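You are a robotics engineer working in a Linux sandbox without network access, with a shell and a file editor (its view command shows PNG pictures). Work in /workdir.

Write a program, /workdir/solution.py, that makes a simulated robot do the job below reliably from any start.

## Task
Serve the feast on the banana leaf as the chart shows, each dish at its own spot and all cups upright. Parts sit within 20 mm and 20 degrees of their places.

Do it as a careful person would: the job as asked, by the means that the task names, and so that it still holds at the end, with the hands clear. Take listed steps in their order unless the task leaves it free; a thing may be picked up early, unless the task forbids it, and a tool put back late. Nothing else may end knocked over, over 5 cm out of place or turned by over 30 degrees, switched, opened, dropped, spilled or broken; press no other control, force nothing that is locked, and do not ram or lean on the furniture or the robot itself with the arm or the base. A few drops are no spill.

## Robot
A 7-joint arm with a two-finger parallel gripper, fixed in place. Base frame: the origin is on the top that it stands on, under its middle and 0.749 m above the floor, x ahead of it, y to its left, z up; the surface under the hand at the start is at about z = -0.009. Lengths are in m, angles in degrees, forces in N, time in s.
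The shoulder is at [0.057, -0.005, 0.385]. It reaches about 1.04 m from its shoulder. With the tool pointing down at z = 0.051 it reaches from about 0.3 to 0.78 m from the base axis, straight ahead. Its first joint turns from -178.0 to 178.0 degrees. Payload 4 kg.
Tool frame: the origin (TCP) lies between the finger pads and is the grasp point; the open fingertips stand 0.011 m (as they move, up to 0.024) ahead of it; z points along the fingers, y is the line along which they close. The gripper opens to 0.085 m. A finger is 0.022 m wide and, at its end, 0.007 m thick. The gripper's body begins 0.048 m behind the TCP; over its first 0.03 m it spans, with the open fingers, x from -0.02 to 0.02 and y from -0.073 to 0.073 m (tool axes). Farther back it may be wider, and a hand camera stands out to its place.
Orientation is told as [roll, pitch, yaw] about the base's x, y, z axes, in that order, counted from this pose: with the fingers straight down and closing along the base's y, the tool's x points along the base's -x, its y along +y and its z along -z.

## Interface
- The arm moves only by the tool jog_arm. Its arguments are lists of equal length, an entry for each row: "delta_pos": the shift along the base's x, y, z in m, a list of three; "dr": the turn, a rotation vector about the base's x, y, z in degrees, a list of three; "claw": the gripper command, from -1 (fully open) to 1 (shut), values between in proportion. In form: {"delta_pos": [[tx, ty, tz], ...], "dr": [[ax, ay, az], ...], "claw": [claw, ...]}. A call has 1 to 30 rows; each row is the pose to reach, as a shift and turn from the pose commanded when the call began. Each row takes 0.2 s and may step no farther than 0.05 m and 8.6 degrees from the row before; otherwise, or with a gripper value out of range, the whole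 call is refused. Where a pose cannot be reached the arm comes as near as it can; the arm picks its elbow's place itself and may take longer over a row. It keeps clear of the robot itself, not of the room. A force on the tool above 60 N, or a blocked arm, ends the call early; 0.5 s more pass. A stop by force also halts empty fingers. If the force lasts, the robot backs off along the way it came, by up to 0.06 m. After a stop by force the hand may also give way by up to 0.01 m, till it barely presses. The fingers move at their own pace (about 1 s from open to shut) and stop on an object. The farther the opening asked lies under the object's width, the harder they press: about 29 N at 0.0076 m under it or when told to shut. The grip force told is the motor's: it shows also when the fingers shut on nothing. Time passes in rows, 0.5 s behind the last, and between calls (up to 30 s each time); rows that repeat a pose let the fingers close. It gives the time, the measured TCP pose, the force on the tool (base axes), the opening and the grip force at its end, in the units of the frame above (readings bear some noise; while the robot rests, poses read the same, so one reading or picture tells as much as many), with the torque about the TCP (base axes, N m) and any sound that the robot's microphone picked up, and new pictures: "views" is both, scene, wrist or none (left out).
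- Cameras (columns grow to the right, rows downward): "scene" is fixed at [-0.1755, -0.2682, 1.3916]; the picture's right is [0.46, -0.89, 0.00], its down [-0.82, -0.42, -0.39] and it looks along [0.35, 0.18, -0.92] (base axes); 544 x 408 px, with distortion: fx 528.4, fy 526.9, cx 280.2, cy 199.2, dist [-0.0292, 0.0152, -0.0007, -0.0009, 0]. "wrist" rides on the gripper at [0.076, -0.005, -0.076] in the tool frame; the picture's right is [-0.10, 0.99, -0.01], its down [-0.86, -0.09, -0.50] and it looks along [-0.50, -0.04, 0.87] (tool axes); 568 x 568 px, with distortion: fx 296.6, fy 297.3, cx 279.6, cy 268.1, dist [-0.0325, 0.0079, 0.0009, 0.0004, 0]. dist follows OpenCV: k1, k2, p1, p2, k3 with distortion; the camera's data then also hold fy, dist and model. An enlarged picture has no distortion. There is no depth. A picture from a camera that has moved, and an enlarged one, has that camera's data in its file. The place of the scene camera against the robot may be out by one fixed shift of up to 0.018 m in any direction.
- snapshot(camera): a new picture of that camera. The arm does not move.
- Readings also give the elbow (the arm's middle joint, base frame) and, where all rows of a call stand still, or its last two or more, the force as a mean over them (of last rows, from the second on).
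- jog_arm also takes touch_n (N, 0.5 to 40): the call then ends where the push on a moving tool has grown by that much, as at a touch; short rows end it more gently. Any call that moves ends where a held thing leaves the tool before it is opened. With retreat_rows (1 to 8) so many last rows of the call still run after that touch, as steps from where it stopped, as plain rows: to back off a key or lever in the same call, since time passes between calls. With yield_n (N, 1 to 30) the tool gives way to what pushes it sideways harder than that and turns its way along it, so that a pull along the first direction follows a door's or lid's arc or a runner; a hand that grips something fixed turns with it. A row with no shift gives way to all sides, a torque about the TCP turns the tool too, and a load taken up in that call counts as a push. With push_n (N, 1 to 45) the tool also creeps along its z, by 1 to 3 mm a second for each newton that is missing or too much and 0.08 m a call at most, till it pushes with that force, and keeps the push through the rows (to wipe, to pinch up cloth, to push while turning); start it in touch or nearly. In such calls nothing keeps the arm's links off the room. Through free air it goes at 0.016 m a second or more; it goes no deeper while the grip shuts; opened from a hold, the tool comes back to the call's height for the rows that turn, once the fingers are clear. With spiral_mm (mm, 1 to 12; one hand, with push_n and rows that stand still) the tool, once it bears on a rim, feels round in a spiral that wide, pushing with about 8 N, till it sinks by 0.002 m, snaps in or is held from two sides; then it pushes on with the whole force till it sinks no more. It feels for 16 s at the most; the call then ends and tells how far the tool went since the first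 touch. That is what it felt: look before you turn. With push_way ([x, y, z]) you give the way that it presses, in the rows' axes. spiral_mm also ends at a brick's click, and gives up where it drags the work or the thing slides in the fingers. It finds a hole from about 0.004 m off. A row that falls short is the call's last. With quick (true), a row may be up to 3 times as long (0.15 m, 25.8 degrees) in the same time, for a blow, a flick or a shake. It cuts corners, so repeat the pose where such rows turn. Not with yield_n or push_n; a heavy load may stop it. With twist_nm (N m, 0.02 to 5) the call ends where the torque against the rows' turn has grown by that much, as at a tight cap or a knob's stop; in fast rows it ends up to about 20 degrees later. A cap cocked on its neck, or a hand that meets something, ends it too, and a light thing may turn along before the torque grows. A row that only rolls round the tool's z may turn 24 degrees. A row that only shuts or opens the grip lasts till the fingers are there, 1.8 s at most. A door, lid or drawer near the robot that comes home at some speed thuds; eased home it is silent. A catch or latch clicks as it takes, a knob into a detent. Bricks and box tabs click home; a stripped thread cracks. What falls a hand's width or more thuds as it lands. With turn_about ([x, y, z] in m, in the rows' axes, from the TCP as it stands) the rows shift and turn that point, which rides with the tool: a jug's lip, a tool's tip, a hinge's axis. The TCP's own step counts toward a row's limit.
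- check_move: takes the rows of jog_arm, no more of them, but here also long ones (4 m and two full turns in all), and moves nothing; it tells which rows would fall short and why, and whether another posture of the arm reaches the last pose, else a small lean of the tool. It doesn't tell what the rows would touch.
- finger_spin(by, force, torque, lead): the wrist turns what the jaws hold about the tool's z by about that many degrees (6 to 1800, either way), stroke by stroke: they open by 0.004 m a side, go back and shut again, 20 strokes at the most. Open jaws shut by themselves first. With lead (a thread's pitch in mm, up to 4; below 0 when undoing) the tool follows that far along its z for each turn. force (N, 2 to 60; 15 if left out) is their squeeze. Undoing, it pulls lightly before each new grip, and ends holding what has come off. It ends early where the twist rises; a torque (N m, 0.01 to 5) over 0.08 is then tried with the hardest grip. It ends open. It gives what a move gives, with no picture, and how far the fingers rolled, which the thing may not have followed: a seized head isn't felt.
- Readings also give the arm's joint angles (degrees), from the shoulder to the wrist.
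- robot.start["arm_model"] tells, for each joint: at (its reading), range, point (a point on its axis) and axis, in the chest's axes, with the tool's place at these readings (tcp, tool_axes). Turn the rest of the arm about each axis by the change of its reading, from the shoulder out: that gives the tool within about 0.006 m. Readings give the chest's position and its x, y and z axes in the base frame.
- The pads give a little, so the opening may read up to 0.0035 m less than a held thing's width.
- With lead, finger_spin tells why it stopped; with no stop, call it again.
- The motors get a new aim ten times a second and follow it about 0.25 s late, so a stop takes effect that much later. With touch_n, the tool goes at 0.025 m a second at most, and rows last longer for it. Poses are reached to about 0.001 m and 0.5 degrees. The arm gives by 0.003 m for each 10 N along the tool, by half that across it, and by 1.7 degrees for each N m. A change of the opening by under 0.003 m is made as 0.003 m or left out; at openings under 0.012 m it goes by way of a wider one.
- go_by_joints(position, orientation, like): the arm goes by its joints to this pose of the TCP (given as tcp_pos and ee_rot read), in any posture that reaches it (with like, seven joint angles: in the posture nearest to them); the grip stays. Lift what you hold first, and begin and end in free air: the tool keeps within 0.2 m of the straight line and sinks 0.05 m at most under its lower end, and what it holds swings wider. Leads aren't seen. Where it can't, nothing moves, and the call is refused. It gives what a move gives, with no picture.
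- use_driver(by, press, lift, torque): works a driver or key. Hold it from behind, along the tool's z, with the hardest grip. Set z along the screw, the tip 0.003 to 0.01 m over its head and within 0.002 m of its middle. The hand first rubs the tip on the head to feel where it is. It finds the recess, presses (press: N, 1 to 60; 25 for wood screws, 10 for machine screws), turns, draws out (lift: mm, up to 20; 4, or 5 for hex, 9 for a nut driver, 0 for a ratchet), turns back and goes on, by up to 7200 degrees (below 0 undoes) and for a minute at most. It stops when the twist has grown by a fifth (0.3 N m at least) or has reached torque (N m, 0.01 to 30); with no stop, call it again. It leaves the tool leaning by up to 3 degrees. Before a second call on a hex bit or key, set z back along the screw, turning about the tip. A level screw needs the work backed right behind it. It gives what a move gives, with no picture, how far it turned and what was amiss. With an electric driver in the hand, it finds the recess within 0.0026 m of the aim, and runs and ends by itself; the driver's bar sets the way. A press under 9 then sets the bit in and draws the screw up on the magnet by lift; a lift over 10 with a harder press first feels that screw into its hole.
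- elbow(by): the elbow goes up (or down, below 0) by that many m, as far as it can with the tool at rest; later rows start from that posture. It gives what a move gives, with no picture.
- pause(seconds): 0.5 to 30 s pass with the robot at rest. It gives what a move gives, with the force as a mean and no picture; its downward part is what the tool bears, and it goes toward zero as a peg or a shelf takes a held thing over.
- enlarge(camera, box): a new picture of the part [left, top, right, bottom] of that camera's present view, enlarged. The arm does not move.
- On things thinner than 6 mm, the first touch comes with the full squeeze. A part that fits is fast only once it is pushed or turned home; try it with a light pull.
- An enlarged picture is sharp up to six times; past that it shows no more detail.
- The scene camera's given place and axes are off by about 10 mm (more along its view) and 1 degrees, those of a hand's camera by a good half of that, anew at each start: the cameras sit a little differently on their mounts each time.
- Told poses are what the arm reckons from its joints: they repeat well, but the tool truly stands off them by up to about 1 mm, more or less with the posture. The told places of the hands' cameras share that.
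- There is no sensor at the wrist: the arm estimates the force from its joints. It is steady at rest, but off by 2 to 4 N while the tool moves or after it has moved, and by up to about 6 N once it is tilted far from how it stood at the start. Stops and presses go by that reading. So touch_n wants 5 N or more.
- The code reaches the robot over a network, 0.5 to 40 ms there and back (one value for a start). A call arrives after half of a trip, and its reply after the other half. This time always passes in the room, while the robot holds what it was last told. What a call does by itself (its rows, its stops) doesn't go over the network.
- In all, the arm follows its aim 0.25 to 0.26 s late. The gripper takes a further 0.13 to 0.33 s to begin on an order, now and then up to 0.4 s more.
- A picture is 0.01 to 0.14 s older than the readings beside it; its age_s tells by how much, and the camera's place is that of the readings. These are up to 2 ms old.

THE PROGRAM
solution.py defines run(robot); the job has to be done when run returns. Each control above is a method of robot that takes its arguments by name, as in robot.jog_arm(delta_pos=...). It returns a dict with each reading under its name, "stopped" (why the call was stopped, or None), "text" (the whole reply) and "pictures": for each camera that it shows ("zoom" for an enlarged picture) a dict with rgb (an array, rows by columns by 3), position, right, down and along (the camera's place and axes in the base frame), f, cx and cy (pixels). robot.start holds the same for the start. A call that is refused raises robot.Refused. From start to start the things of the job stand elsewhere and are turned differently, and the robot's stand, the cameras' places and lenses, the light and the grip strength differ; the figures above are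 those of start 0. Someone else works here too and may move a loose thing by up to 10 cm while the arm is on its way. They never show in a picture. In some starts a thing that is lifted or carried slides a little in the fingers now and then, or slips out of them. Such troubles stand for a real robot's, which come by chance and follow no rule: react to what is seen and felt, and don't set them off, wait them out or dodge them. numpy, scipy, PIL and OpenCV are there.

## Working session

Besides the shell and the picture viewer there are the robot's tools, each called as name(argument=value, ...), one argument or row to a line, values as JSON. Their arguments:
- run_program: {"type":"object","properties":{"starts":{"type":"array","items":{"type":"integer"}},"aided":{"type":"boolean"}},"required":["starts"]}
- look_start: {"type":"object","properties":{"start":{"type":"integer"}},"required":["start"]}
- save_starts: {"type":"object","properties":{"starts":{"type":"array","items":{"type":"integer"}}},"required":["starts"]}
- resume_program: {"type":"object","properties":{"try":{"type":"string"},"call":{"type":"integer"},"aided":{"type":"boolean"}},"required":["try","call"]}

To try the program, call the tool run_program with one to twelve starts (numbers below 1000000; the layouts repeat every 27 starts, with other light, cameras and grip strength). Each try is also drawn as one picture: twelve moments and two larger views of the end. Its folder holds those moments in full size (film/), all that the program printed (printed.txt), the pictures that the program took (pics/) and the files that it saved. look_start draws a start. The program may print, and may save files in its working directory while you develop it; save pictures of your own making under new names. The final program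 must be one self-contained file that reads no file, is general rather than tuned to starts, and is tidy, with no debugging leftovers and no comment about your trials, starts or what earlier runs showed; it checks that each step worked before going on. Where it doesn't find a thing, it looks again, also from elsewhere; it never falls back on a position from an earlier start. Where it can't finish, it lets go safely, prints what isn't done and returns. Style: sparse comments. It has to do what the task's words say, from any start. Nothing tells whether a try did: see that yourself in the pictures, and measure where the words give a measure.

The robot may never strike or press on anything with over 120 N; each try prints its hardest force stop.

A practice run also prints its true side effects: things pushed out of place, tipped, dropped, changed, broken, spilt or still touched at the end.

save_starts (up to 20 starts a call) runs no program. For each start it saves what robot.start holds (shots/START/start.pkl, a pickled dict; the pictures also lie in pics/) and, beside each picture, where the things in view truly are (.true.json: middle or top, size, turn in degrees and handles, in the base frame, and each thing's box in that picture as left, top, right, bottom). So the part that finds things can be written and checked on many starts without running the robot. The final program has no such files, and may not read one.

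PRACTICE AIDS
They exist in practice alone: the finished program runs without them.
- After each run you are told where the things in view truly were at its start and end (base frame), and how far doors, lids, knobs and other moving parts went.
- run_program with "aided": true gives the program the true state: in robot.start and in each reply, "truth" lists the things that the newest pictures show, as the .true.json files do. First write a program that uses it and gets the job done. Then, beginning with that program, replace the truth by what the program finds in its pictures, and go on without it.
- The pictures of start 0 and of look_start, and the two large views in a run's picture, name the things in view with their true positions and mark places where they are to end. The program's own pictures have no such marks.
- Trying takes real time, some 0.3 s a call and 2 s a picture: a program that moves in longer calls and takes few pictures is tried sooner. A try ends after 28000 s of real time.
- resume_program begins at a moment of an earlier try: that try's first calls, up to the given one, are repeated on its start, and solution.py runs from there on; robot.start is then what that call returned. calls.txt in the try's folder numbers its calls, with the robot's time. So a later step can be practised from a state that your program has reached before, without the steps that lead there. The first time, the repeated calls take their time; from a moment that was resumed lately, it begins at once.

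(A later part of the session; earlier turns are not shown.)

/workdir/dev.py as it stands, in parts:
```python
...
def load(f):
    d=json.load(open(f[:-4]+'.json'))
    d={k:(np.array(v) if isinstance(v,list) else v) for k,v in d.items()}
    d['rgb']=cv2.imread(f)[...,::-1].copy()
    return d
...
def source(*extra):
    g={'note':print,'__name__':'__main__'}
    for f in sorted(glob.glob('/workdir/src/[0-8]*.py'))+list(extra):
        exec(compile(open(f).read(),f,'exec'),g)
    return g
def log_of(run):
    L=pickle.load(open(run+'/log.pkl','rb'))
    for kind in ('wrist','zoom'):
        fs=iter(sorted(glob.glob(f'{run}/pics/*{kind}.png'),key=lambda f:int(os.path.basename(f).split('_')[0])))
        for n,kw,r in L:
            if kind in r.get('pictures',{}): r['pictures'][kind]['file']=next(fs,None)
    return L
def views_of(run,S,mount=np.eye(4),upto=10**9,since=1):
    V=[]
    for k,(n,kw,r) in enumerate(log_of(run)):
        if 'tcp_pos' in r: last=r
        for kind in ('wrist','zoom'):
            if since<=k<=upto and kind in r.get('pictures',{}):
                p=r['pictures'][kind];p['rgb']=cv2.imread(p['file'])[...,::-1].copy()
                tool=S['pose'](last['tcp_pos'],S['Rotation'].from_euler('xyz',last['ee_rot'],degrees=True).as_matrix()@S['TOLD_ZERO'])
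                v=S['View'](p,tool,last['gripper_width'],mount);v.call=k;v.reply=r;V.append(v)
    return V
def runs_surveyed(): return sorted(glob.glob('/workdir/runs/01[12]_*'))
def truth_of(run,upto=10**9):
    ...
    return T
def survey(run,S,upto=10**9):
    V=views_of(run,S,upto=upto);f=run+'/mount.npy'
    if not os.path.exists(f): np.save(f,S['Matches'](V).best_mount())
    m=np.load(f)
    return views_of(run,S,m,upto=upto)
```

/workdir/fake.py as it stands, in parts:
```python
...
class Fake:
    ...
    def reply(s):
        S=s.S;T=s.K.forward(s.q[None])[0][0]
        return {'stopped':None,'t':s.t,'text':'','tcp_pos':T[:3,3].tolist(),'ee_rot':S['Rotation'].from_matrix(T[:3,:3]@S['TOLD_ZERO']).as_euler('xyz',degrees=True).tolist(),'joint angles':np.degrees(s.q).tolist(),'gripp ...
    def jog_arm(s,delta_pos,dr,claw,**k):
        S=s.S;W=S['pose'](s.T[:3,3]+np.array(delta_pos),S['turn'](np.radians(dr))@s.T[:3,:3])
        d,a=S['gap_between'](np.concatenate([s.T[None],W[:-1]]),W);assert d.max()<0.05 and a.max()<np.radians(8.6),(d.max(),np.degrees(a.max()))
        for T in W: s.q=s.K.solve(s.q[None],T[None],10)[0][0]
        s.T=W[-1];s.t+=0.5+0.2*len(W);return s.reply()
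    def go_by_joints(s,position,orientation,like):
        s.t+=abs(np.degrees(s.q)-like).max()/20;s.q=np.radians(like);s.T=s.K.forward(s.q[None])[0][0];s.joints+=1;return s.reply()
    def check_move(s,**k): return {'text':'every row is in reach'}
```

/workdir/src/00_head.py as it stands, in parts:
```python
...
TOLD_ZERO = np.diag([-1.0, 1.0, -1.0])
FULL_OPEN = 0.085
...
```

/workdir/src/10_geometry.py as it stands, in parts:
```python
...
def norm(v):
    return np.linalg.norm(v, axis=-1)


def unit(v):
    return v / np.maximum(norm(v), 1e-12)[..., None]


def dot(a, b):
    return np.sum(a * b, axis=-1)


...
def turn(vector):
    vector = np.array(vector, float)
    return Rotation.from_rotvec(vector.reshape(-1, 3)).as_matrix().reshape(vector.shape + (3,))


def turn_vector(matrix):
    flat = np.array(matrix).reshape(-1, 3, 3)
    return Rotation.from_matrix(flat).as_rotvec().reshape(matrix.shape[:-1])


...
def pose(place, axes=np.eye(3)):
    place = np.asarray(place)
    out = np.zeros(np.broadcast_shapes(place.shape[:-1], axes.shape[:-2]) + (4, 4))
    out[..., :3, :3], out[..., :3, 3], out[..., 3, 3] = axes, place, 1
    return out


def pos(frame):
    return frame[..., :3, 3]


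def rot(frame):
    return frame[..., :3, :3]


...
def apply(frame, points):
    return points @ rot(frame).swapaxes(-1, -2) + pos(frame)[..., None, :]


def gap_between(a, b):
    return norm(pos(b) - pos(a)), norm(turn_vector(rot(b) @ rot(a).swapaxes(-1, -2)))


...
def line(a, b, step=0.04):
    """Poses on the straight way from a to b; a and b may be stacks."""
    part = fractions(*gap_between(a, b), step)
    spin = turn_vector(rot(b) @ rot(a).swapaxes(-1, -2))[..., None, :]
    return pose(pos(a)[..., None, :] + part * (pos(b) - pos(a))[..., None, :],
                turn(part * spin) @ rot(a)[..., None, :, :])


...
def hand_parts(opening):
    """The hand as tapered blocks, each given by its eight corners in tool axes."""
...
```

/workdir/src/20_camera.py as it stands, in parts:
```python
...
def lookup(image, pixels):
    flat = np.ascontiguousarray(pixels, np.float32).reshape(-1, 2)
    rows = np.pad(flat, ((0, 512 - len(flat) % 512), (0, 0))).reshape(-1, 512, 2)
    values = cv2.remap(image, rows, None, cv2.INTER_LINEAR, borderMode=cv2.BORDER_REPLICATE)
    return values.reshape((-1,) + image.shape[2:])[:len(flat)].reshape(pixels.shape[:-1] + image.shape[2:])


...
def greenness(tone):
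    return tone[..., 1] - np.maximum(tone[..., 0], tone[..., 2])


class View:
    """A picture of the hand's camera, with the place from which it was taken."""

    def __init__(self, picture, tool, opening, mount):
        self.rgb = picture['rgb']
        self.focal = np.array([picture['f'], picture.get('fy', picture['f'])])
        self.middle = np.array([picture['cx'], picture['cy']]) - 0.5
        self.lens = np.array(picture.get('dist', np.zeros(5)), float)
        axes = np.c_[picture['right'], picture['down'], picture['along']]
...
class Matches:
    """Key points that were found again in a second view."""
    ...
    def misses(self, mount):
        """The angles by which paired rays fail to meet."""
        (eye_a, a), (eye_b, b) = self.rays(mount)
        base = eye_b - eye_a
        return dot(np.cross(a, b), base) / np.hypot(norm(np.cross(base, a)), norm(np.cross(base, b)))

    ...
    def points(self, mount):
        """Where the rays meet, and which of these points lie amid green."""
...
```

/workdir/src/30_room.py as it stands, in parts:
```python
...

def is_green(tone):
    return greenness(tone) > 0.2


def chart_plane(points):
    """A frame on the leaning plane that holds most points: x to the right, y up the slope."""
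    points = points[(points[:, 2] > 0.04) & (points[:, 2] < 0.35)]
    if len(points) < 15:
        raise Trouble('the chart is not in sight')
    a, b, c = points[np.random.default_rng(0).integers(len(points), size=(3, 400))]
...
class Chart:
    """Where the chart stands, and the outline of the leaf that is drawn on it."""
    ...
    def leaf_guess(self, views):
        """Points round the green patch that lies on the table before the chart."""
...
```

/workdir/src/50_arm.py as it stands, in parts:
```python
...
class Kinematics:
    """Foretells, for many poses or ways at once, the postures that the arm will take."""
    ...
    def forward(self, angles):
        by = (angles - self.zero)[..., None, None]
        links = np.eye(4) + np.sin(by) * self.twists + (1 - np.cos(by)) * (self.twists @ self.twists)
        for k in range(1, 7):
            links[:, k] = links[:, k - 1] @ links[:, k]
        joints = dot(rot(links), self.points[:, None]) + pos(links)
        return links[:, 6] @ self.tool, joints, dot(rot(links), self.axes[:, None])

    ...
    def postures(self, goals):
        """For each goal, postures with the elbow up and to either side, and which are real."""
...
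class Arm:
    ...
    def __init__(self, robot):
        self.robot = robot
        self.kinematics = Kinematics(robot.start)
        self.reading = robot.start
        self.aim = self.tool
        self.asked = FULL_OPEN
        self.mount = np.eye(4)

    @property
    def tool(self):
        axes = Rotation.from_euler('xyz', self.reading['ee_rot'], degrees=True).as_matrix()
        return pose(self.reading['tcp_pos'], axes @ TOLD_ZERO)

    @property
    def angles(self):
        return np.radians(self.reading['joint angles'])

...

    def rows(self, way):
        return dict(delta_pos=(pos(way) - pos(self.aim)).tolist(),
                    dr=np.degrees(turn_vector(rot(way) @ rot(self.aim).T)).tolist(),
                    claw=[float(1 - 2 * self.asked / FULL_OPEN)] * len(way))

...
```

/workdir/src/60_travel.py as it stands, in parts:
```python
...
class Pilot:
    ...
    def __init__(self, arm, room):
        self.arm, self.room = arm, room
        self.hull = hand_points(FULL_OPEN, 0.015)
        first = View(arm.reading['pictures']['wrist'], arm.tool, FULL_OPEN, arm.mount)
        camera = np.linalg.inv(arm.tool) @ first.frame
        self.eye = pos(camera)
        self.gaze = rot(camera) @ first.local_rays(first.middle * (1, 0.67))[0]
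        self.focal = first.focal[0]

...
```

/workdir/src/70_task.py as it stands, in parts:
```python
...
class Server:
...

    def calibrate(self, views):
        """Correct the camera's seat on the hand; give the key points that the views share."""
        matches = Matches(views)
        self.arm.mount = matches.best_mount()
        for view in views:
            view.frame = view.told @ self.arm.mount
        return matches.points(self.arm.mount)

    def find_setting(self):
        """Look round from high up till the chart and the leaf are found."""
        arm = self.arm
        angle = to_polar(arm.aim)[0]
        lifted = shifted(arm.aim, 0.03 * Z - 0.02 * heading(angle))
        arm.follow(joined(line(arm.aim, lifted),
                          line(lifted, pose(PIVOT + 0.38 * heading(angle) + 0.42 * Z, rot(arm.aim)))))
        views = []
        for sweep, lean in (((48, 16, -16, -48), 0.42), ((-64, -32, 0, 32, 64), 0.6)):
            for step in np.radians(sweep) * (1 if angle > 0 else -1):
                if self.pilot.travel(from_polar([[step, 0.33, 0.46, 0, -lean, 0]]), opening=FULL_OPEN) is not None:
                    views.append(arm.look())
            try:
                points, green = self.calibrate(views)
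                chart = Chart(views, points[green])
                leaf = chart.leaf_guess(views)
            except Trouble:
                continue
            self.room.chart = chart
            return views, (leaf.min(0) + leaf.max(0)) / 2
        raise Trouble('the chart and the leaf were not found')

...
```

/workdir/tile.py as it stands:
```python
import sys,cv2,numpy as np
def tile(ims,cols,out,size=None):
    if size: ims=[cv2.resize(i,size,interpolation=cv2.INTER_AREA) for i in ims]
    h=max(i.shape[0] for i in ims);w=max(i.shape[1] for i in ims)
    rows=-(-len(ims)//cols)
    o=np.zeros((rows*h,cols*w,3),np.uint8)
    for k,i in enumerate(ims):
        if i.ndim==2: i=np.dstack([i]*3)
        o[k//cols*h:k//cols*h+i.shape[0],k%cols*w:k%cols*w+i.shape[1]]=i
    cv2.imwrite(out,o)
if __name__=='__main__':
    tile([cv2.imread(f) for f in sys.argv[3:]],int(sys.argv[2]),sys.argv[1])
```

View /workdir/tmp/t.png

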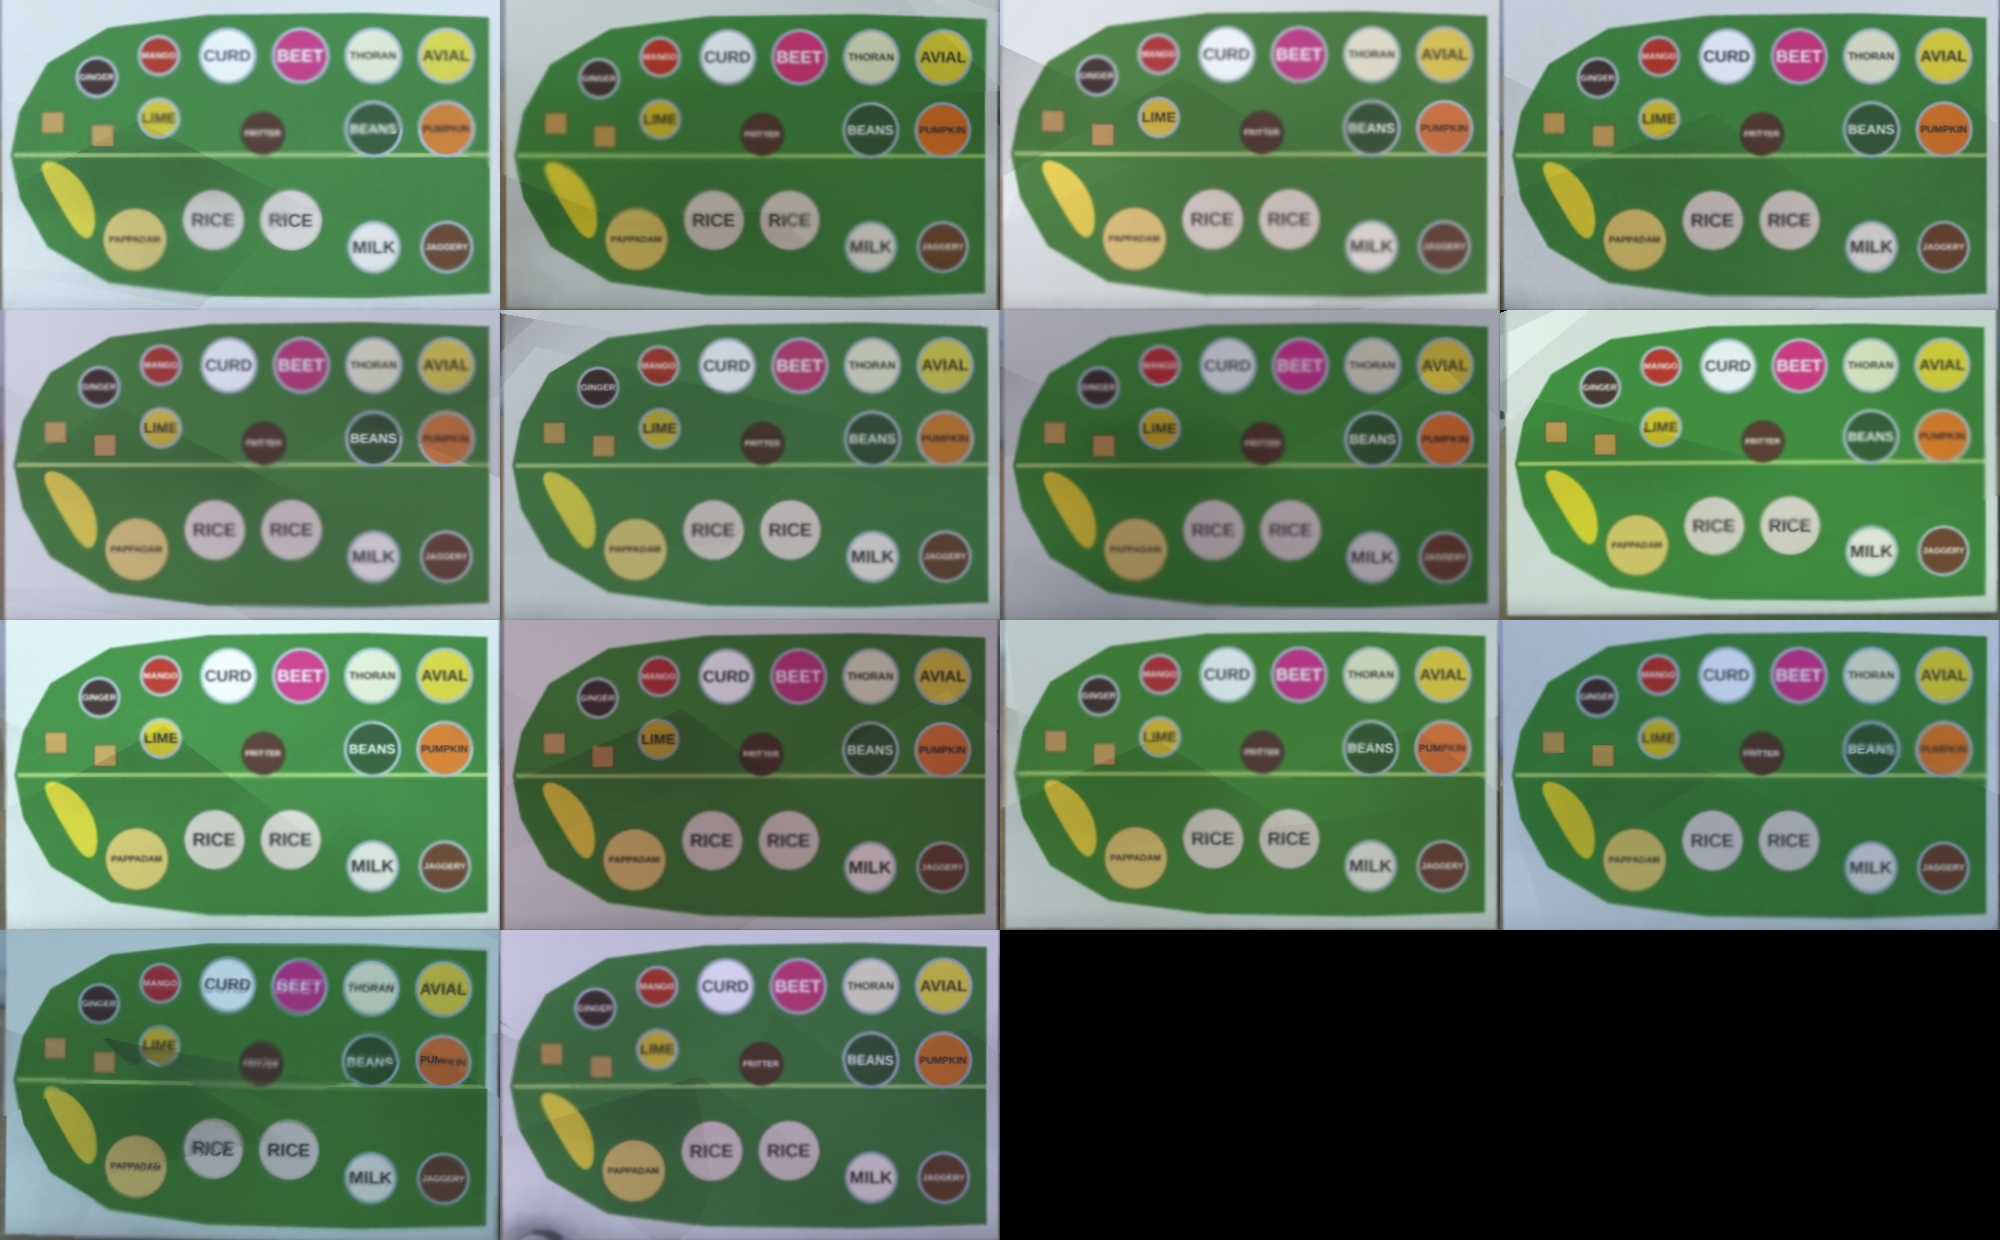

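```bash
cd /workdir && cat > tmp/b.py <<'E'
import sys;sys.path.insert(0,'/workdir')
from dev import *
S=source();globals().update({k:v for k,v in S.items() if k[0]!='_'})
for run in runs_surveyed():
    V=views_of(run,S);m=np.load(run+'/mount.npy');M=Matches(V);e=abs(M.misses(m))
    print(run[-3:],len(e),(e<0.003).mean().round(2),np.median(e).round(5),(pos(m)*1000).round(1),np.degrees(turn_vector(rot(m))).round(2),V[0].focal,V[0].middle,V[0].lens)
    if run[-3:]=='241':
        for k in range(len(V)):
            s=(M.rows[:,0]==k)|(M.rows[:,1]==k);print('   ',k,s.sum(),np.median(e[s]).round(4),V[k].reply['pictures']['wrist'].get('age_s'),(np.linalg.inv(V[k].tool)@V[k].told)[:3,3])
E
python3 tmp/b.py
```

```text
217 3517 0.65 0.0015 [ 2.5 -1.1 -5.3] [-0.09 -0.29  0.45] [252.2 251.8] [272.2 283.5] [ 0.0063 -0.0024 -0.0007 -0.0014  0.    ]
229 3406 0.66 0.00119 [-4.9 -1.9 -5.5] [-0.47 -0.26  0.23] [247.1 247. ] [292.5 290.2] [-0.0587  0.028  -0.0002  0.0006  0.    ]
230 3984 0.75 0.00089 [ 4.3  0.7 12.7] [-0.23  0.31  0.19] [314.1 314.5] [276.9 292. ] [-0.063   0.0175  0.0003  0.0021  0.    ]
236 5808 0.65 0.00129 [ 3.  -2.1  3.9] [-0.6  -0.39  0.14] [296.1 296.4] [277.8 274. ] [-0.0535  0.0082 -0.001   0.0002  0.    ]
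222 3709 0.67 0.00102 [ 2.5  6.8 -4.5] [-0.41 -0.1   0.06] [284.1 284.3] [296.7 284. ] [-0.0405  0.02    0.0011  0.0002  0.    ]
223 3774 0.63 0.00156 [-8.9  3.9 -1.2] [0.48 0.23 0.  ] [316.  315.7] [266.5 283.8] [-0.0716  0.0221 -0.001   0.0002  0.    ]
225 3635 0.71 0.00095 [ 3.9 -5.6 -4.3] [ 0.4   0.33 -0.15] [305.1 305.5] [278.1 276.3] [-0.0438 -0.0078 -0.     -0.0001  0.    ]
227 3616 0.67 0.0011 [-0.2 -1.5  1.4] [-0.08 -0.28 -0.23] [280.3 279.8] [296.6 286. ] [-0.0016  0.0079 -0.0011 -0.0003  0.    ]
231 6630 0.65 0.00118 [-4.6  0.7  8.4] [ 0.38 -0.02 -0.23] [301.3 301.3] [289.5 284.1] [-0.0132 -0.0109  0.0004  0.0023  0.    ]
233 2929 0.67 0.00103 [ 4.3 -0.3  0. ] [-0.19  0.25 -0.73] [309.2 308.2] [276.6 290.4] [-0.0515  0.0121  0.0014  0.0008  0.    ]
239 3409 0.63 0.00129 [-2.9  3.7 -0.1] [-0.21  0.39 -0.52] [272.8 273.5] [286.8 279. ] [-0.0469  0.0123 -0.     -0.0006  0.    ]
240 3068 0.64 0.00126 [ 2.4 -2.2 -9.9] [-0.48  0.04  0.01] [256.2 255.9] [289.9 282.9] [-0.0505  0.0312  0.0008  0.0012  0.    ]
241 2739 0.45 0.00373 [ 4.4 -5.7 -3.1] [0.04 0.01 0.12] [258.3 258.5] [286.8 283.8] [-0.0087  0.0126  0.0012 -0.0012  0.    ]
    0 274 0.0037 0.022 [ 0.0841 -0.0042 -0.0765]
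    1 581 0.0025 0.028 [ 0.0839 -0.0041 -0.0769]
    2 551 0.0025 0.023 [ 0.0841 -0.0043 -0.0767]
    3 238 0.0052 0.039 [ 0.0841 -0.0044 -0.0766]
    4 101 0.0089 0.042 [ 0.0838 -0.0044 -0.0772]
    5 136 0.0054 0.048 [ 0.0842 -0.0042 -0.0767]
    6 153 0.0039 0.041 [ 0.0839 -0.0043 -0.0767]
    7 228 0.0047 0.044 [ 0.084  -0.0043 -0.0768]
    8 755 0.0019 0.029 [ 0.0842 -0.0042 -0.0769]
    9 888 0.0016 0.021 [ 0.0841 -0.0043 -0.0769]
    10 658 0.0051 0.026 [ 0.0839 -0.0039 -0.0766]
    11 218 0.0041 0.019 [ 0.084  -0.0046 -0.0768]
    12 270 0.0038 0.031 [ 0.0845 -0.004  -0.0767]
    13 140 0.0029 0.048 [ 0.0839 -0.0043 -0.0766]
    14 158 0.0044 0.044 [ 0.084  -0.004  -0.0768]
    15 129 0.0109 0.045 [ 0.0841 -0.0041 -0.0766]
242 2854 0.64 0.00154 [-0.3  2.2  6.5] [ 0.05 -0.23  0.2 ] [268.2 267.9] [289.5 278.8] [-0.0178  0.0159 -0.0014  0.001   0.    ]
```

```bash
cd /workdir && cat > tmp/b.py <<'E'
import sys;sys.path.insert(0,'/workdir')
from dev import *
S=source();globals().update({k:v for k,v in S.items() if k[0]!='_'})
rng=np.random.default_rng(0)
for run in runs_surveyed():
    if run[-3:] not in ('241','217','223','242','230'): continue
    V=views_of(run,S);M=Matches(V)
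    for trial in range(5):
        def misfit(x,s): return np.r_[M.misses(pose(x[:3], turn(x[3:]))) / s, x / 0.01]
        x=rng.normal(size=6)*0.01*(trial>0)
        for loss,s in (('cauchy',0.003),('cauchy',0.001)):
            r=least_squares(misfit,x,loss=loss,x_scale=0.01,args=(s,));x=r.x
        e=abs(M.misses(pose(x[:3],turn(x[3:]))))
        print(run[-3:],r.nfev,round(r.cost),(e<0.003).mean().round(2),np.median(e).round(5),(x[:3]*1000).round(1),np.degrees(x[3:]).round(2))
E
python3 tmp/b.py
```

```text
217 7 3809 0.65 0.0015 [ 2.5 -1.1 -5.3] [-0.08 -0.29  0.45]
217 7 3809 0.65 0.0015 [ 2.5 -1.1 -5.3] [-0.08 -0.29  0.45]
217 7 3809 0.65 0.0015 [ 2.5 -1.1 -5.3] [-0.08 -0.29  0.45]
217 7 3809 0.65 0.0015 [ 2.5 -1.1 -5.3] [-0.08 -0.29  0.45]
217 7 3809 0.65 0.0015 [ 2.5 -1.1 -5.3] [-0.08 -0.29  0.45]
230 5 3233 0.75 0.00089 [ 4.2  0.6 12.7] [-0.24  0.32  0.19]
230 5 3233 0.75 0.00089 [ 4.2  0.6 12.7] [-0.24  0.32  0.19]
230 5 3233 0.75 0.00089 [ 4.2  0.6 12.7] [-0.24  0.32  0.19]
230 5 3233 0.75 0.00089 [ 4.2  0.6 12.7] [-0.24  0.32  0.19]
230 5 3233 0.75 0.00089 [ 4.2  0.6 12.7] [-0.24  0.32  0.19]
223 7 4342 0.63 0.00156 [-8.9  3.9 -1.2] [0.48 0.24 0.  ]
223 7 4342 0.63 0.00156 [-8.9  3.9 -1.2] [0.48 0.24 0.  ]
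223 7 4342 0.63 0.00156 [-8.9  3.9 -1.2] [0.48 0.24 0.  ]
223 7 4342 0.63 0.00156 [-8.9  3.9 -1.2] [0.48 0.24 0.  ]
223 7 4342 0.63 0.00156 [-8.9  3.9 -1.2] [0.48 0.24 0.  ]
241 22 3892 0.45 0.0037 [ 4.5 -5.6 -3.3] [ 0.05 -0.01  0.11]
241 22 3892 0.45 0.0037 [ 4.5 -5.6 -3.3] [ 0.05 -0.01  0.11]
241 22 3892 0.45 0.0037 [ 4.5 -5.6 -3.3] [ 0.05 -0.01  0.11]
241 22 3892 0.45 0.0037 [ 4.5 -5.6 -3.3] [ 0.05 -0.01  0.11]
241 22 3892 0.45 0.0037 [ 4.5 -5.6 -3.3] [ 0.05 -0.01  0.11]
242 6 3234 0.64 0.00154 [-0.3  2.2  6.4] [ 0.05 -0.23  0.2 ]
242 6 3234 0.64 0.00154 [-0.3  2.2  6.4] [ 0.05 -0.23  0.2 ]
242 6 3234 0.64 0.00154 [-0.3  2.2  6.4] [ 0.05 -0.23  0.2 ]
242 6 3234 0.64 0.00154 [-0.3  2.2  6.4] [ 0.05 -0.23  0.2 ]
242 6 3234 0.64 0.00154 [-0.3  2.2  6.4] [ 0.05 -0.23  0.2 ]
```

```bash
cd /workdir && cat > tmp/b.py <<'E'
import sys;sys.path.insert(0,'/workdir')
from dev import *
S=source();globals().update({k:v for k,v in S.items() if k[0]!='_'})
rng=np.random.default_rng(0)
for run in runs_surveyed():
    if run[-3:] not in ('241','223','230','217'): continue
    V=views_of(run,S);M=Matches(V);told=M.told.copy();rows=M.rows.copy();n=len(V)
    K=Kinematics(log_of(run)[0][2]);Q=np.radians([v.reply['joint angles'] for v in V]);F0=K.forward(Q)[0]
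    def intr(x):
        M.told=told;M.rows=rows.copy()
        for s in (3,6):
            r=rows[:,s:s+3]/rows[:,s+2:s+3];r2=dot(r[:,:2],r[:,:2])[:,None];r[:,:2]=r[:,:2]*(1+x[6]+x[9]*r2)+x[7:9];M.rows[:,s:s+3]=unit(r)
        return M.misses(pose(x[:3], turn(x[3:6])))
    def per(x):
        M.rows=rows;M.told=told@pose(np.zeros((n,3)),turn(x[6:].reshape(n,3)))
        return M.misses(pose(x[:3], turn(x[3:6])))
    def jo(x):
        M.rows=rows;M.told=K.forward(Q+x[6:])[0]@np.linalg.inv(F0)@told
        return M.misses(pose(x[:3], turn(x[3:6])))
    for f,k in ((intr,10),(jo,13),(per,6+3*n)):
        x=np.zeros(k)
        for s in (0.003,0.001):
            r=least_squares(lambda x:np.r_[f(x)/s,x/0.01],x,loss='cauchy',x_scale=0.01);x=r.x
        e=abs(f(x))
        print(run[-3:],f.__name__,round(r.cost),(e<0.003).mean().round(2),np.median(e).round(5),(x[:3]*1000).round(1),np.degrees(x[3:6]).round(2),(x[6:]*1000).round(1) if k<20 else (1000*norm(x[6:].reshape(n,3))).round(0))
E
python3 tmp/b.py
```

```text
217 intr 3790 0.65 0.00146 [ 2.4 -0.7 -7.4] [-0.23 -0.29  0.46] [-3.2  0.2 -3.8 -2.5]
217 jo 3606 0.66 0.00116 [ 1.  -2.2 -5.2] [-0.12 -0.07 -0.1 ] [-0.   1.1  1.1 -1.  -0.5 -0.8 -8.2]
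217 per 3550 0.66 0.00109 [ 1.5 -2.2 -4.4] [-0.04 -0.22  0.38] [2. 2. 0. 1. 4. 5. 1. 1. 3. 1. 3. 6. 4. 2. 4. 3.]
230 intr 3213 0.75 0.00088 [ 4.4  0.5 10.6] [-0.27  0.29  0.19] [-4.6  0.3 -0.3 -2.1]
230 jo 3141 0.75 0.00077 [ 4.6  0.3 12.8] [-0.22  0.31  0.06] [ 0.  -1.  -0.6 -0.4 -0.4 -0.4 -1.4]
230 per 3096 0.75 0.00071 [ 4.7  0.7 12. ] [-0.15  0.28  0.11] [1. 1. 1. 2. 2. 1. 1. 1. 2. 2. 2. 1. 1. 2. 1. 2.]
223 intr 4311 0.63 0.00149 [-8.6  2.8  0.4] [ 0.55  0.17 -0.01] [1.4 0.7 4.  3.8]
223 jo 4098 0.64 0.00123 [-8.2  1.8 -0.1] [0.31 0.18 0.02] [-0.  -1.9 -0.4  0.2 -0.6 -1.2  0.3]
223 per 4034 0.64 0.00114 [-7.7  1.8 -0. ] [ 0.37  0.09 -0.34] [4. 3. 3. 5. 9. 8. 3. 5. 5. 2. 1. 5. 1. 3. 4. 4.]
241 intr 3860 0.46 0.00367 [ 3.6 -7.6  2.1] [0.44 0.08 0.19] [ 7.6  1.1 12.   9.7]
241 jo 3016 0.63 0.00131 [ 2.5 -4.3 -2.7] [0.05 0.34 0.03] [ 0.   2.1 -0.7 -1.1 -2.9  2.1 -1. ]
241 per 3003 0.63 0.00128 [ 0.8 -4.3 -1.2] [0.2  0.38 0.25] [ 5.  3.  1.  4.  9.  6.  7.  9.  3.  2.  9. 11.  7. 11. 10.  8.]
```

```bash
cd /workdir && python3 - <<'E'
s=open('src/20_camera.py').read()
a=s.index('class View:'); 
s=s[:a]+'''def edge_field(tone):
    """Edge directions as vectors of twice their angle; sharp edges give about 1 at any contrast."""
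    dx, dy = (cv2.Sobel(tone, cv2.CV_32F, *order, scale=1 / 8) for order in ((1, 0), (0, 1)))
    dx, dy = (d - 0.4 * d.mean(-1, keepdims=True) for d in (dx, dy))
    xx, yy, xy = dot(dx, dx), dot(dy, dy), dot(dx, dy)
    level = 2 * cv2.GaussianBlur(xx + yy, (0, 0), 2.5) + 10 * np.median((xx + yy)[::4, ::4]) + 1e-4
    return np.stack([xx - yy, 2 * xy], -1) / level[..., None]


class View:
    """A picture of the hand's camera, with the place from which it was taken."""

    def __init__(self, reading, calibration):
        picture = reading['pictures']['wrist']
        self.rgb = picture['rgb']
        self.focal = np.array([picture['f'], picture.get('fy', picture['f'])])
        self.middle = np.array([picture['cx'], picture['cy']]) - 0.5
        self.lens = np.array(picture.get('dist', np.zeros(5)), float)
        axes = np.c_[picture['right'], picture['down'], picture['along']]
        self.told = pose(picture['position'], turn(turn_vector(axes)))
        self.angles = np.radians(reading['joint angles'])
        self.white = np.zeros(3, np.float32)
        self.frame = calibration.cameras([self])[0]
        self.tool = calibration.error(self.angles) @ told_tool(reading)
        self.clear = np.pad(np.ones(np.subtract(self.rgb.shape[:2], 6), np.float32), 3)
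        for corners in hand_parts(reading['gripper_width']):
            if corners[0, 2] > -0.065:
                self.cover(apply(self.tool, corners), 6 if calibration.values.any() else 18)

    @cached_property
    def tone(self):
        """Logarithm of the colours, so that differences do not depend on the light."""
        return np.log(cv2.GaussianBlur(self.rgb.astype(np.float32), (0, 0), 0.6) + 12)

    @cached_property
    def edges(self):
        return edge_field(self.tone) * self.clear[..., None]

    @property
    def eye(self):
        return pos(self.frame)

    def cover(self, points, margin):
        hull = cv2.convexHull(self.project(points).round().astype(np.int32))
        cv2.fillConvexPoly(self.clear, hull, 0)
        cv2.polylines(self.clear, [hull], True, 0, 2 * margin)

    def project(self, points):
        local = (points - self.eye) @ rot(self.frame)
        depth = np.maximum(local[..., 2], 0.05 * norm(local))
        x, y = local[..., 0] / depth, local[..., 1] / depth
        k1, k2, p1, p2, k3 = self.lens
        r2 = np.minimum(x * x + y * y, 3)
        gain = 1 + r2 * (k1 + r2 * (k2 + r2 * k3)) + 2 * p1 * y + 2 * p2 * x
        return np.stack([x * gain + p2 * r2, y * gain + p1 * r2], -1) * self.focal + self.middle

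    def local_rays(self, pixels):
        bent = ((pixels - self.middle) / self.focal).reshape(-1, 1, 2)
        flat = cv2.undistortPoints(bent, np.eye(3), self.lens)[:, 0]
        return unit(np.c_[flat, np.ones(len(flat))])

    def sees(self, points):
        return lookup(self.clear, self.project(points)) > 0.99

    def sample(self, points):
        """The tone at these points, and whether they are in sight."""
        pixels = self.project(points)
        return lookup(self.tone, pixels) - self.white, lookup(self.clear, pixels) > 0.99

    @cached_property
    def features(self):
        """Rays and descriptors of key points, and whether each lies amid green."""
        sift = cv2.SIFT_create(900, contrastThreshold=0.02, enable_precise_upscale=True)
        keys, codes = sift.detectAndCompute(cv2.cvtColor(self.rgb, cv2.COLOR_RGB2GRAY),
                                            self.clear.astype(np.uint8))
        if len(keys) < 2:
            return None
        pixels = np.array([key.pt for key in keys])
        green = cv2.blur(is_green(self.tone).astype(np.float32), (61, 61))
        return self.local_rays(pixels), codes, lookup(green, pixels) > 0.25


class Matches:
    """Key points that were found again in a second view."""

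    def __init__(self, views):
        rows = []
        usable = [(k, view.features) for k, view in enumerate(views) if view.features]
        for (i, (rays_i, codes_i, green)), (j, (rays_j, codes_j, _)) in combinations(usable, 2):
            if norm(views[i].eye - views[j].eye) > 0.05:
                rows += [(i, j, green[a.queryIdx], *rays_i[a.queryIdx], *rays_j[a.trainIdx])
                         for a, b in cv2.BFMatcher().knnMatch(codes_i, codes_j, k=2)
                         if a.distance < 0.78 * b.distance]
        self.rows = np.reshape(rows, (-1, 9))
        self.rows = self.rows[abs(self.misses(np.array([view.frame for view in views]))) < 0.04]

    def rays(self, cameras):
        for side in range(2):
            frames = cameras[self.rows[:, side].astype(int)]
            yield pos(frames), dot(rot(frames), self.rows[:, None, 3 + 3 * side:6 + 3 * side])

    def misses(self, cameras):
        """The angles by which paired rays fail to meet."""
        (eye_a, a), (eye_b, b) = self.rays(cameras)
        base = eye_b - eye_a
        return dot(np.cross(a, b), base) / np.hypot(norm(np.cross(base, a)), norm(np.cross(base, b)))

    def green_points(self, cameras):
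        """Where the rays of the key points that lie amid green meet."""
        (eye_a, a), (eye_b, b) = self.rays(cameras)
        normal = np.cross(a, b)
        depth = dot(np.cross(eye_b - eye_a, b), normal) / np.maximum(dot(normal, normal), 1e-9)
        good = (abs(self.misses(cameras)) < 0.003) & (norm(normal) > 0.15) & (depth > 0.1) & (depth < 1.2)
        return (eye_a + a * depth[:, None])[good & (self.rows[:, 2] > 0)]


class Calibration:
    """Corrections to the camera's told seat on the hand and to the told joint angles."""

    SPREAD = np.repeat([0.007, 0.01, 0.0015], [3, 3, 7])

    def __init__(self, kinematics):
        self.kinematics = kinematics
        self.values = np.zeros(13)

    def error(self, angles):
        """What takes told poses of the hand to true ones, in these postures."""
        told, true = (self.kinematics.forward(angles.reshape(-1, 7) + by)[0] for by in (0, self.values[6:]))
        return (true @ np.linalg.inv(told)).reshape(angles.shape[:-1] + (4, 4))

    def cameras(self, views):
        return (self.error(np.array([view.angles for view in views])) @ np.array([view.told for view in views])
                @ pose(self.values[:3], turn(self.values[3:6])))

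    def adjust(self, views):
        """Make the rays of the views meet; give the points amid green where they do."""
        def misfit(x, tolerance):
            self.values = x * self.SPREAD
            misses = matches.misses(self.cameras(views)) / tolerance
            return np.r_[0.5 * np.sign(misses) * np.sqrt(np.log1p(misses ** 2)), x]

        matches = Matches(views)
        x = np.zeros(13)
        for tolerance in (0.008, 0.003, 0.0012):
            x = least_squares(misfit, x, args=(tolerance,), diff_step=1e-5, ftol=1e-5).x
        self.values = x * self.SPREAD
        cameras = self.cameras(views)
        for view, frame in zip(views, cameras):
            view.frame = frame
        return matches.green_points(cameras)


'''
s=s.replace('''def edge_field''','''def is_green(tone):
    return greenness(tone) > 0.2


def told_tool(reading):
    return pose(reading['tcp_pos'], Rotation.from_euler('xyz', reading['ee_rot'], True).as_matrix() @ TOLD_ZERO)


def edge_field''')
open('src/20_camera.py','w').write(s)

s=open('src/30_room.py').read()
s=s.replace('''def is_green(tone):
    return greenness(tone) > 0.2


''','')
open('src/30_room.py','w').write(s)

s=open('src/50_arm.py').read()
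s=s.replace('''        self.reading = robot.start
        self.aim = self.tool
        self.asked = FULL_OPEN
        self.mount = np.eye(4)

    @property
    def tool(self):
        axes = Rotation.from_euler('xyz', self.reading['ee_rot'], degrees=True).as_matrix()
        return pose(self.reading['tcp_pos'], axes @ TOLD_ZERO)
''','''        self.calibration = Calibration(self.kinematics)
        self.reading = robot.start
        self.commanded = told_tool(self.reading)
        self.asked = FULL_OPEN

    @property
    def tool(self):
        return self.calibration.error(self.angles) @ told_tool(self.reading)

    @property
    def aim(self):
        return self.calibration.error(self.angles) @ self.commanded
''')
a=s.index('    def rows(self, way):')
s=s[:a]+'''    def as_told(self, frames):
        return np.linalg.inv(self.calibration.error(self.angles)) @ frames

    def rows(self, told):
        return dict(delta_pos=(pos(told) - pos(self.commanded)).tolist(),
                    dr=np.degrees(turn_vector(rot(told) @ rot(self.commanded).T)).tolist(),
                    claw=[float(1 - 2 * self.asked / FULL_OPEN)] * len(told))

    def arrived(self, told):
        distance, angle = gap_between(told_tool(self.reading), told)
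        there = not self.reading['stopped'] and distance < 0.004 and angle < 0.03
        self.commanded = told if there else told_tool(self.reading)
        return there

    def follow(self, way, opening=None, **options):
        """Go along the poses; tell whether the last one was reached."""
        if opening is not None:
            self.asked = np.clip(opening, 0, FULL_OPEN)
        for part in np.array_split(self.as_told(way), -(-len(way) // 30)):
            self.reading = self.robot.jog_arm(**self.rows(part), **options)
            if not self.arrived(part[-1]):
                return False
        return True

    def move(self, goal, step=0.04, **options):
        return self.follow(line(self.aim, goal, step), **options)

    def grip(self, opening):
        self.follow(self.aim[None], opening)

    def accepts(self, way):
        keep = np.unique(np.linspace(0, len(way) - 1, 30).round().astype(int))
        return 'short' not in self.robot.check_move(**self.rows(self.as_told(way[keep])))['text']

    def take_posture(self, goal, angles):
        told = self.as_told(goal)
        orientation = Rotation.from_matrix(rot(told) @ TOLD_ZERO).as_euler('xyz', degrees=True)
        try:
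            self.reading = self.robot.go_by_joints(position=pos(told).tolist(), orientation=orientation.tolist(),
                                                   like=np.degrees(angles).tolist())
        except self.robot.Refused:
            return False
        return self.arrived(told)

    def look(self):
        self.reading = self.robot.jog_arm(**self.rows(self.commanded[None]), views='wrist')
        return View(self.reading, self.calibration)


'''
open('src/50_arm.py','w').write(s)

s=open('src/60_travel.py').read()
s=s.replace("View(arm.reading['pictures']['wrist'], arm.tool, FULL_OPEN, arm.mount)","View(arm.reading, arm.calibration)")
open('src/60_travel.py','w').write(s)
s=open('src/70_task.py').read()
a=s.index('    def calibrate');b=s.index('    def find_setting')
s=s[:a]+s[b:]
s=s.replace('''                points, green = self.calibrate(views)
                chart = Chart(views, points[green])
''','''                chart = Chart(views, arm.calibration.adjust(views))
''')
open('src/70_task.py','w').write(s)

s=open('dev.py').read()
a=s.index('def views_of');b=s.index('def runs_surveyed')
s=s[:a]+'''def views_of(run,S,values=None,upto=10**9,since=1):
    V=[];L=log_of(run);cal=S['Calibration'](S['Kinematics'](L[0][2]))
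    if values is not None: cal.values=values
    for k,(n,kw,r) in enumerate(L):
        if since<=k<=upto and 'wrist' in r.get('pictures',{}):
            p=r['pictures']['wrist'];p['rgb']=cv2.imread(p['file'])[...,::-1].copy()
            v=S['View'](r,cal);v.call=k;v.reply=r;V.append(v)
    return V,cal
'''+s[b:]
a=s.index('def survey')
s=s[:a]+'''def survey(run,S,upto=10**9):
    V,cal=views_of(run,S,upto=upto);f=run+'/cal.pkl'
    if not os.path.exists(f):
        pts=cal.adjust(V);pickle.dump((cal.values,pts),open(f,'wb'))
    cal.values,pts=pickle.load(open(f,'rb'))
    for v,F in zip(V,cal.cameras(V)): v.frame=F
    return V,cal,pts
'''
open('dev.py','w').write(s)
E
cat > tmp/b.py <<'E'
import sys;sys.path.insert(0,'/workdir')
from dev import *
import time
S=source();globals().update({k:v for k,v in S.items() if k[0]!='_'})
for run in runs_surveyed():
    t0=time.time();V,cal,pts=survey(run,S);x=cal.values
    e=np.array([pos(cal.error(v.angles)@told_tool(v.reply))-v.reply['tcp_pos'] for v in V])
    V4,c4=views_of(run,S,upto=9);p4=c4.adjust(V4[:4])
    try: ch=Chart(V4[:4],p4);ch.leaf_guess(V4[:4]);ok=''
    except Trouble as t: ok=t
    print(run[-3:],len(pts),(x[:3]*1000).round(1),np.degrees(x[3:6]).round(2),(x[6:]*1000).round(1),(1000*e.mean(0)).round(1),(1000*e.std(0)).round(1),round(time.time()-t0,1),(p4[:,2]>0.04).sum(),ok)
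E
python3 tmp/b.py
```

```text
217 918 [ 1.7 -2.2 -5.3] [-0.12 -0.23  0.34] [ 0.   0.7  0.6 -0.9 -0.5 -0.7 -0.2] [ 0.4 -0.   0.1] [0.2 0.4 0.2] 1.9 36 
229 983 [-5.6 -1.7 -5.2] [-0.49 -0.22  0.18] [ 0.  -0.4  0.1 -0.5  0.   0.  -0.1] [ 0.2 -0.   0.3] [0.1 0.1 0.1] 1.9 59 
230 1603 [ 4.8  0.3 12.8] [-0.22  0.27  0.14] [-0.  -0.8 -0.6 -0.4 -0.4 -0.4 -0. ] [0.1 0.3 0.4] [0.3 0.1 0.1] 1.9 53 
236 1428 [ 2.9 -2.3  3.9] [-0.61 -0.37  0.14] [ 0.  -0.2  0.4 -1.  -0.1  0.6 -0.1] [0.2 0.  0.4] [0.1 0.2 0.1] 2.2 10 the chart is not in sight
222 898 [ 2.7  6.5 -4.3] [-0.46 -0.14  0.07] [-0.  -0.4 -0.1  0.4  0.4 -0.2 -0. ] [-0.1 -0.  -0. ] [0.  0.1 0. ] 1.6 56 
223 1312 [-8.   1.9 -0.2] [0.32 0.18 0.01] [-0.  -1.1 -0.5  0.  -0.6 -1.1  0. ] [0.3 0.3 0.4] [0.2 0.2 0.2] 1.9 19 
225 1245 [ 3.8 -5.  -4.4] [ 0.45  0.33 -0.12] [ 0.  -0.6  0.1  0.2  0.4  0.1  0.1] [-0.1 -0.1  0.1] [0.1 0.1 0.1] 1.7 35 
227 1167 [-1.4 -1.3  1.1] [-0.04 -0.24 -0.27] [ 0.  -0.   1.  -0.5  0.8  0.2  0.1] [ 0.4 -0.3  0.1] [0.3 0.2 0.1] 1.8 63 
231 1651 [-4.5  1.3  8.3] [ 0.37 -0.05 -0.23] [ 0.   0.3  0.2 -0.1 -0.   0.9  0.1] [-0.1 -0.1 -0.1] [0.1 0.1 0.1] 2.2 25 
233 787 [ 4.1 -0.1  0. ] [-0.16  0.25 -0.7 ] [-0.  -0.1  0.7 -0.1  0.3  0.1  0.3] [-0.  -0.2  0.1] [0.2 0.1 0. ] 1.5 40 
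239 1026 [-2.8  3.8 -0.3] [-0.19  0.36 -0.51] [-0.   0.5 -1.3  0.1  0.2 -0.3  0.3] [ 0.   0.3 -0.2] [0.2 0.1 0.1] 1.7 53 
240 761 [ 2.4 -2.1 -9.9] [-0.47  0.04  0.01] [-0.  -0.1 -0.1 -0.1  0.   0.  -0. ] [0. 0. 0.] [0. 0. 0.] 1.9 80 
241 534 [ 2.5 -4.2 -2.7] [0.06 0.31 0.07] [-0.   2.  -0.6 -0.9 -2.9  2.   0. ] [-0.2  0.5 -0.3] [0.6 0.4 0.4] 1.6 15 the chart is not in sight
242 706 [-0.9  2.8  6. ] [ 0.13 -0.1   0.11] [ 0.  -0.8  0.4  0.7 -1.6  1.  -0.1] [-0.4  0.2 -0.1] [0.3 0.4 0.2] 1.7 37 
```

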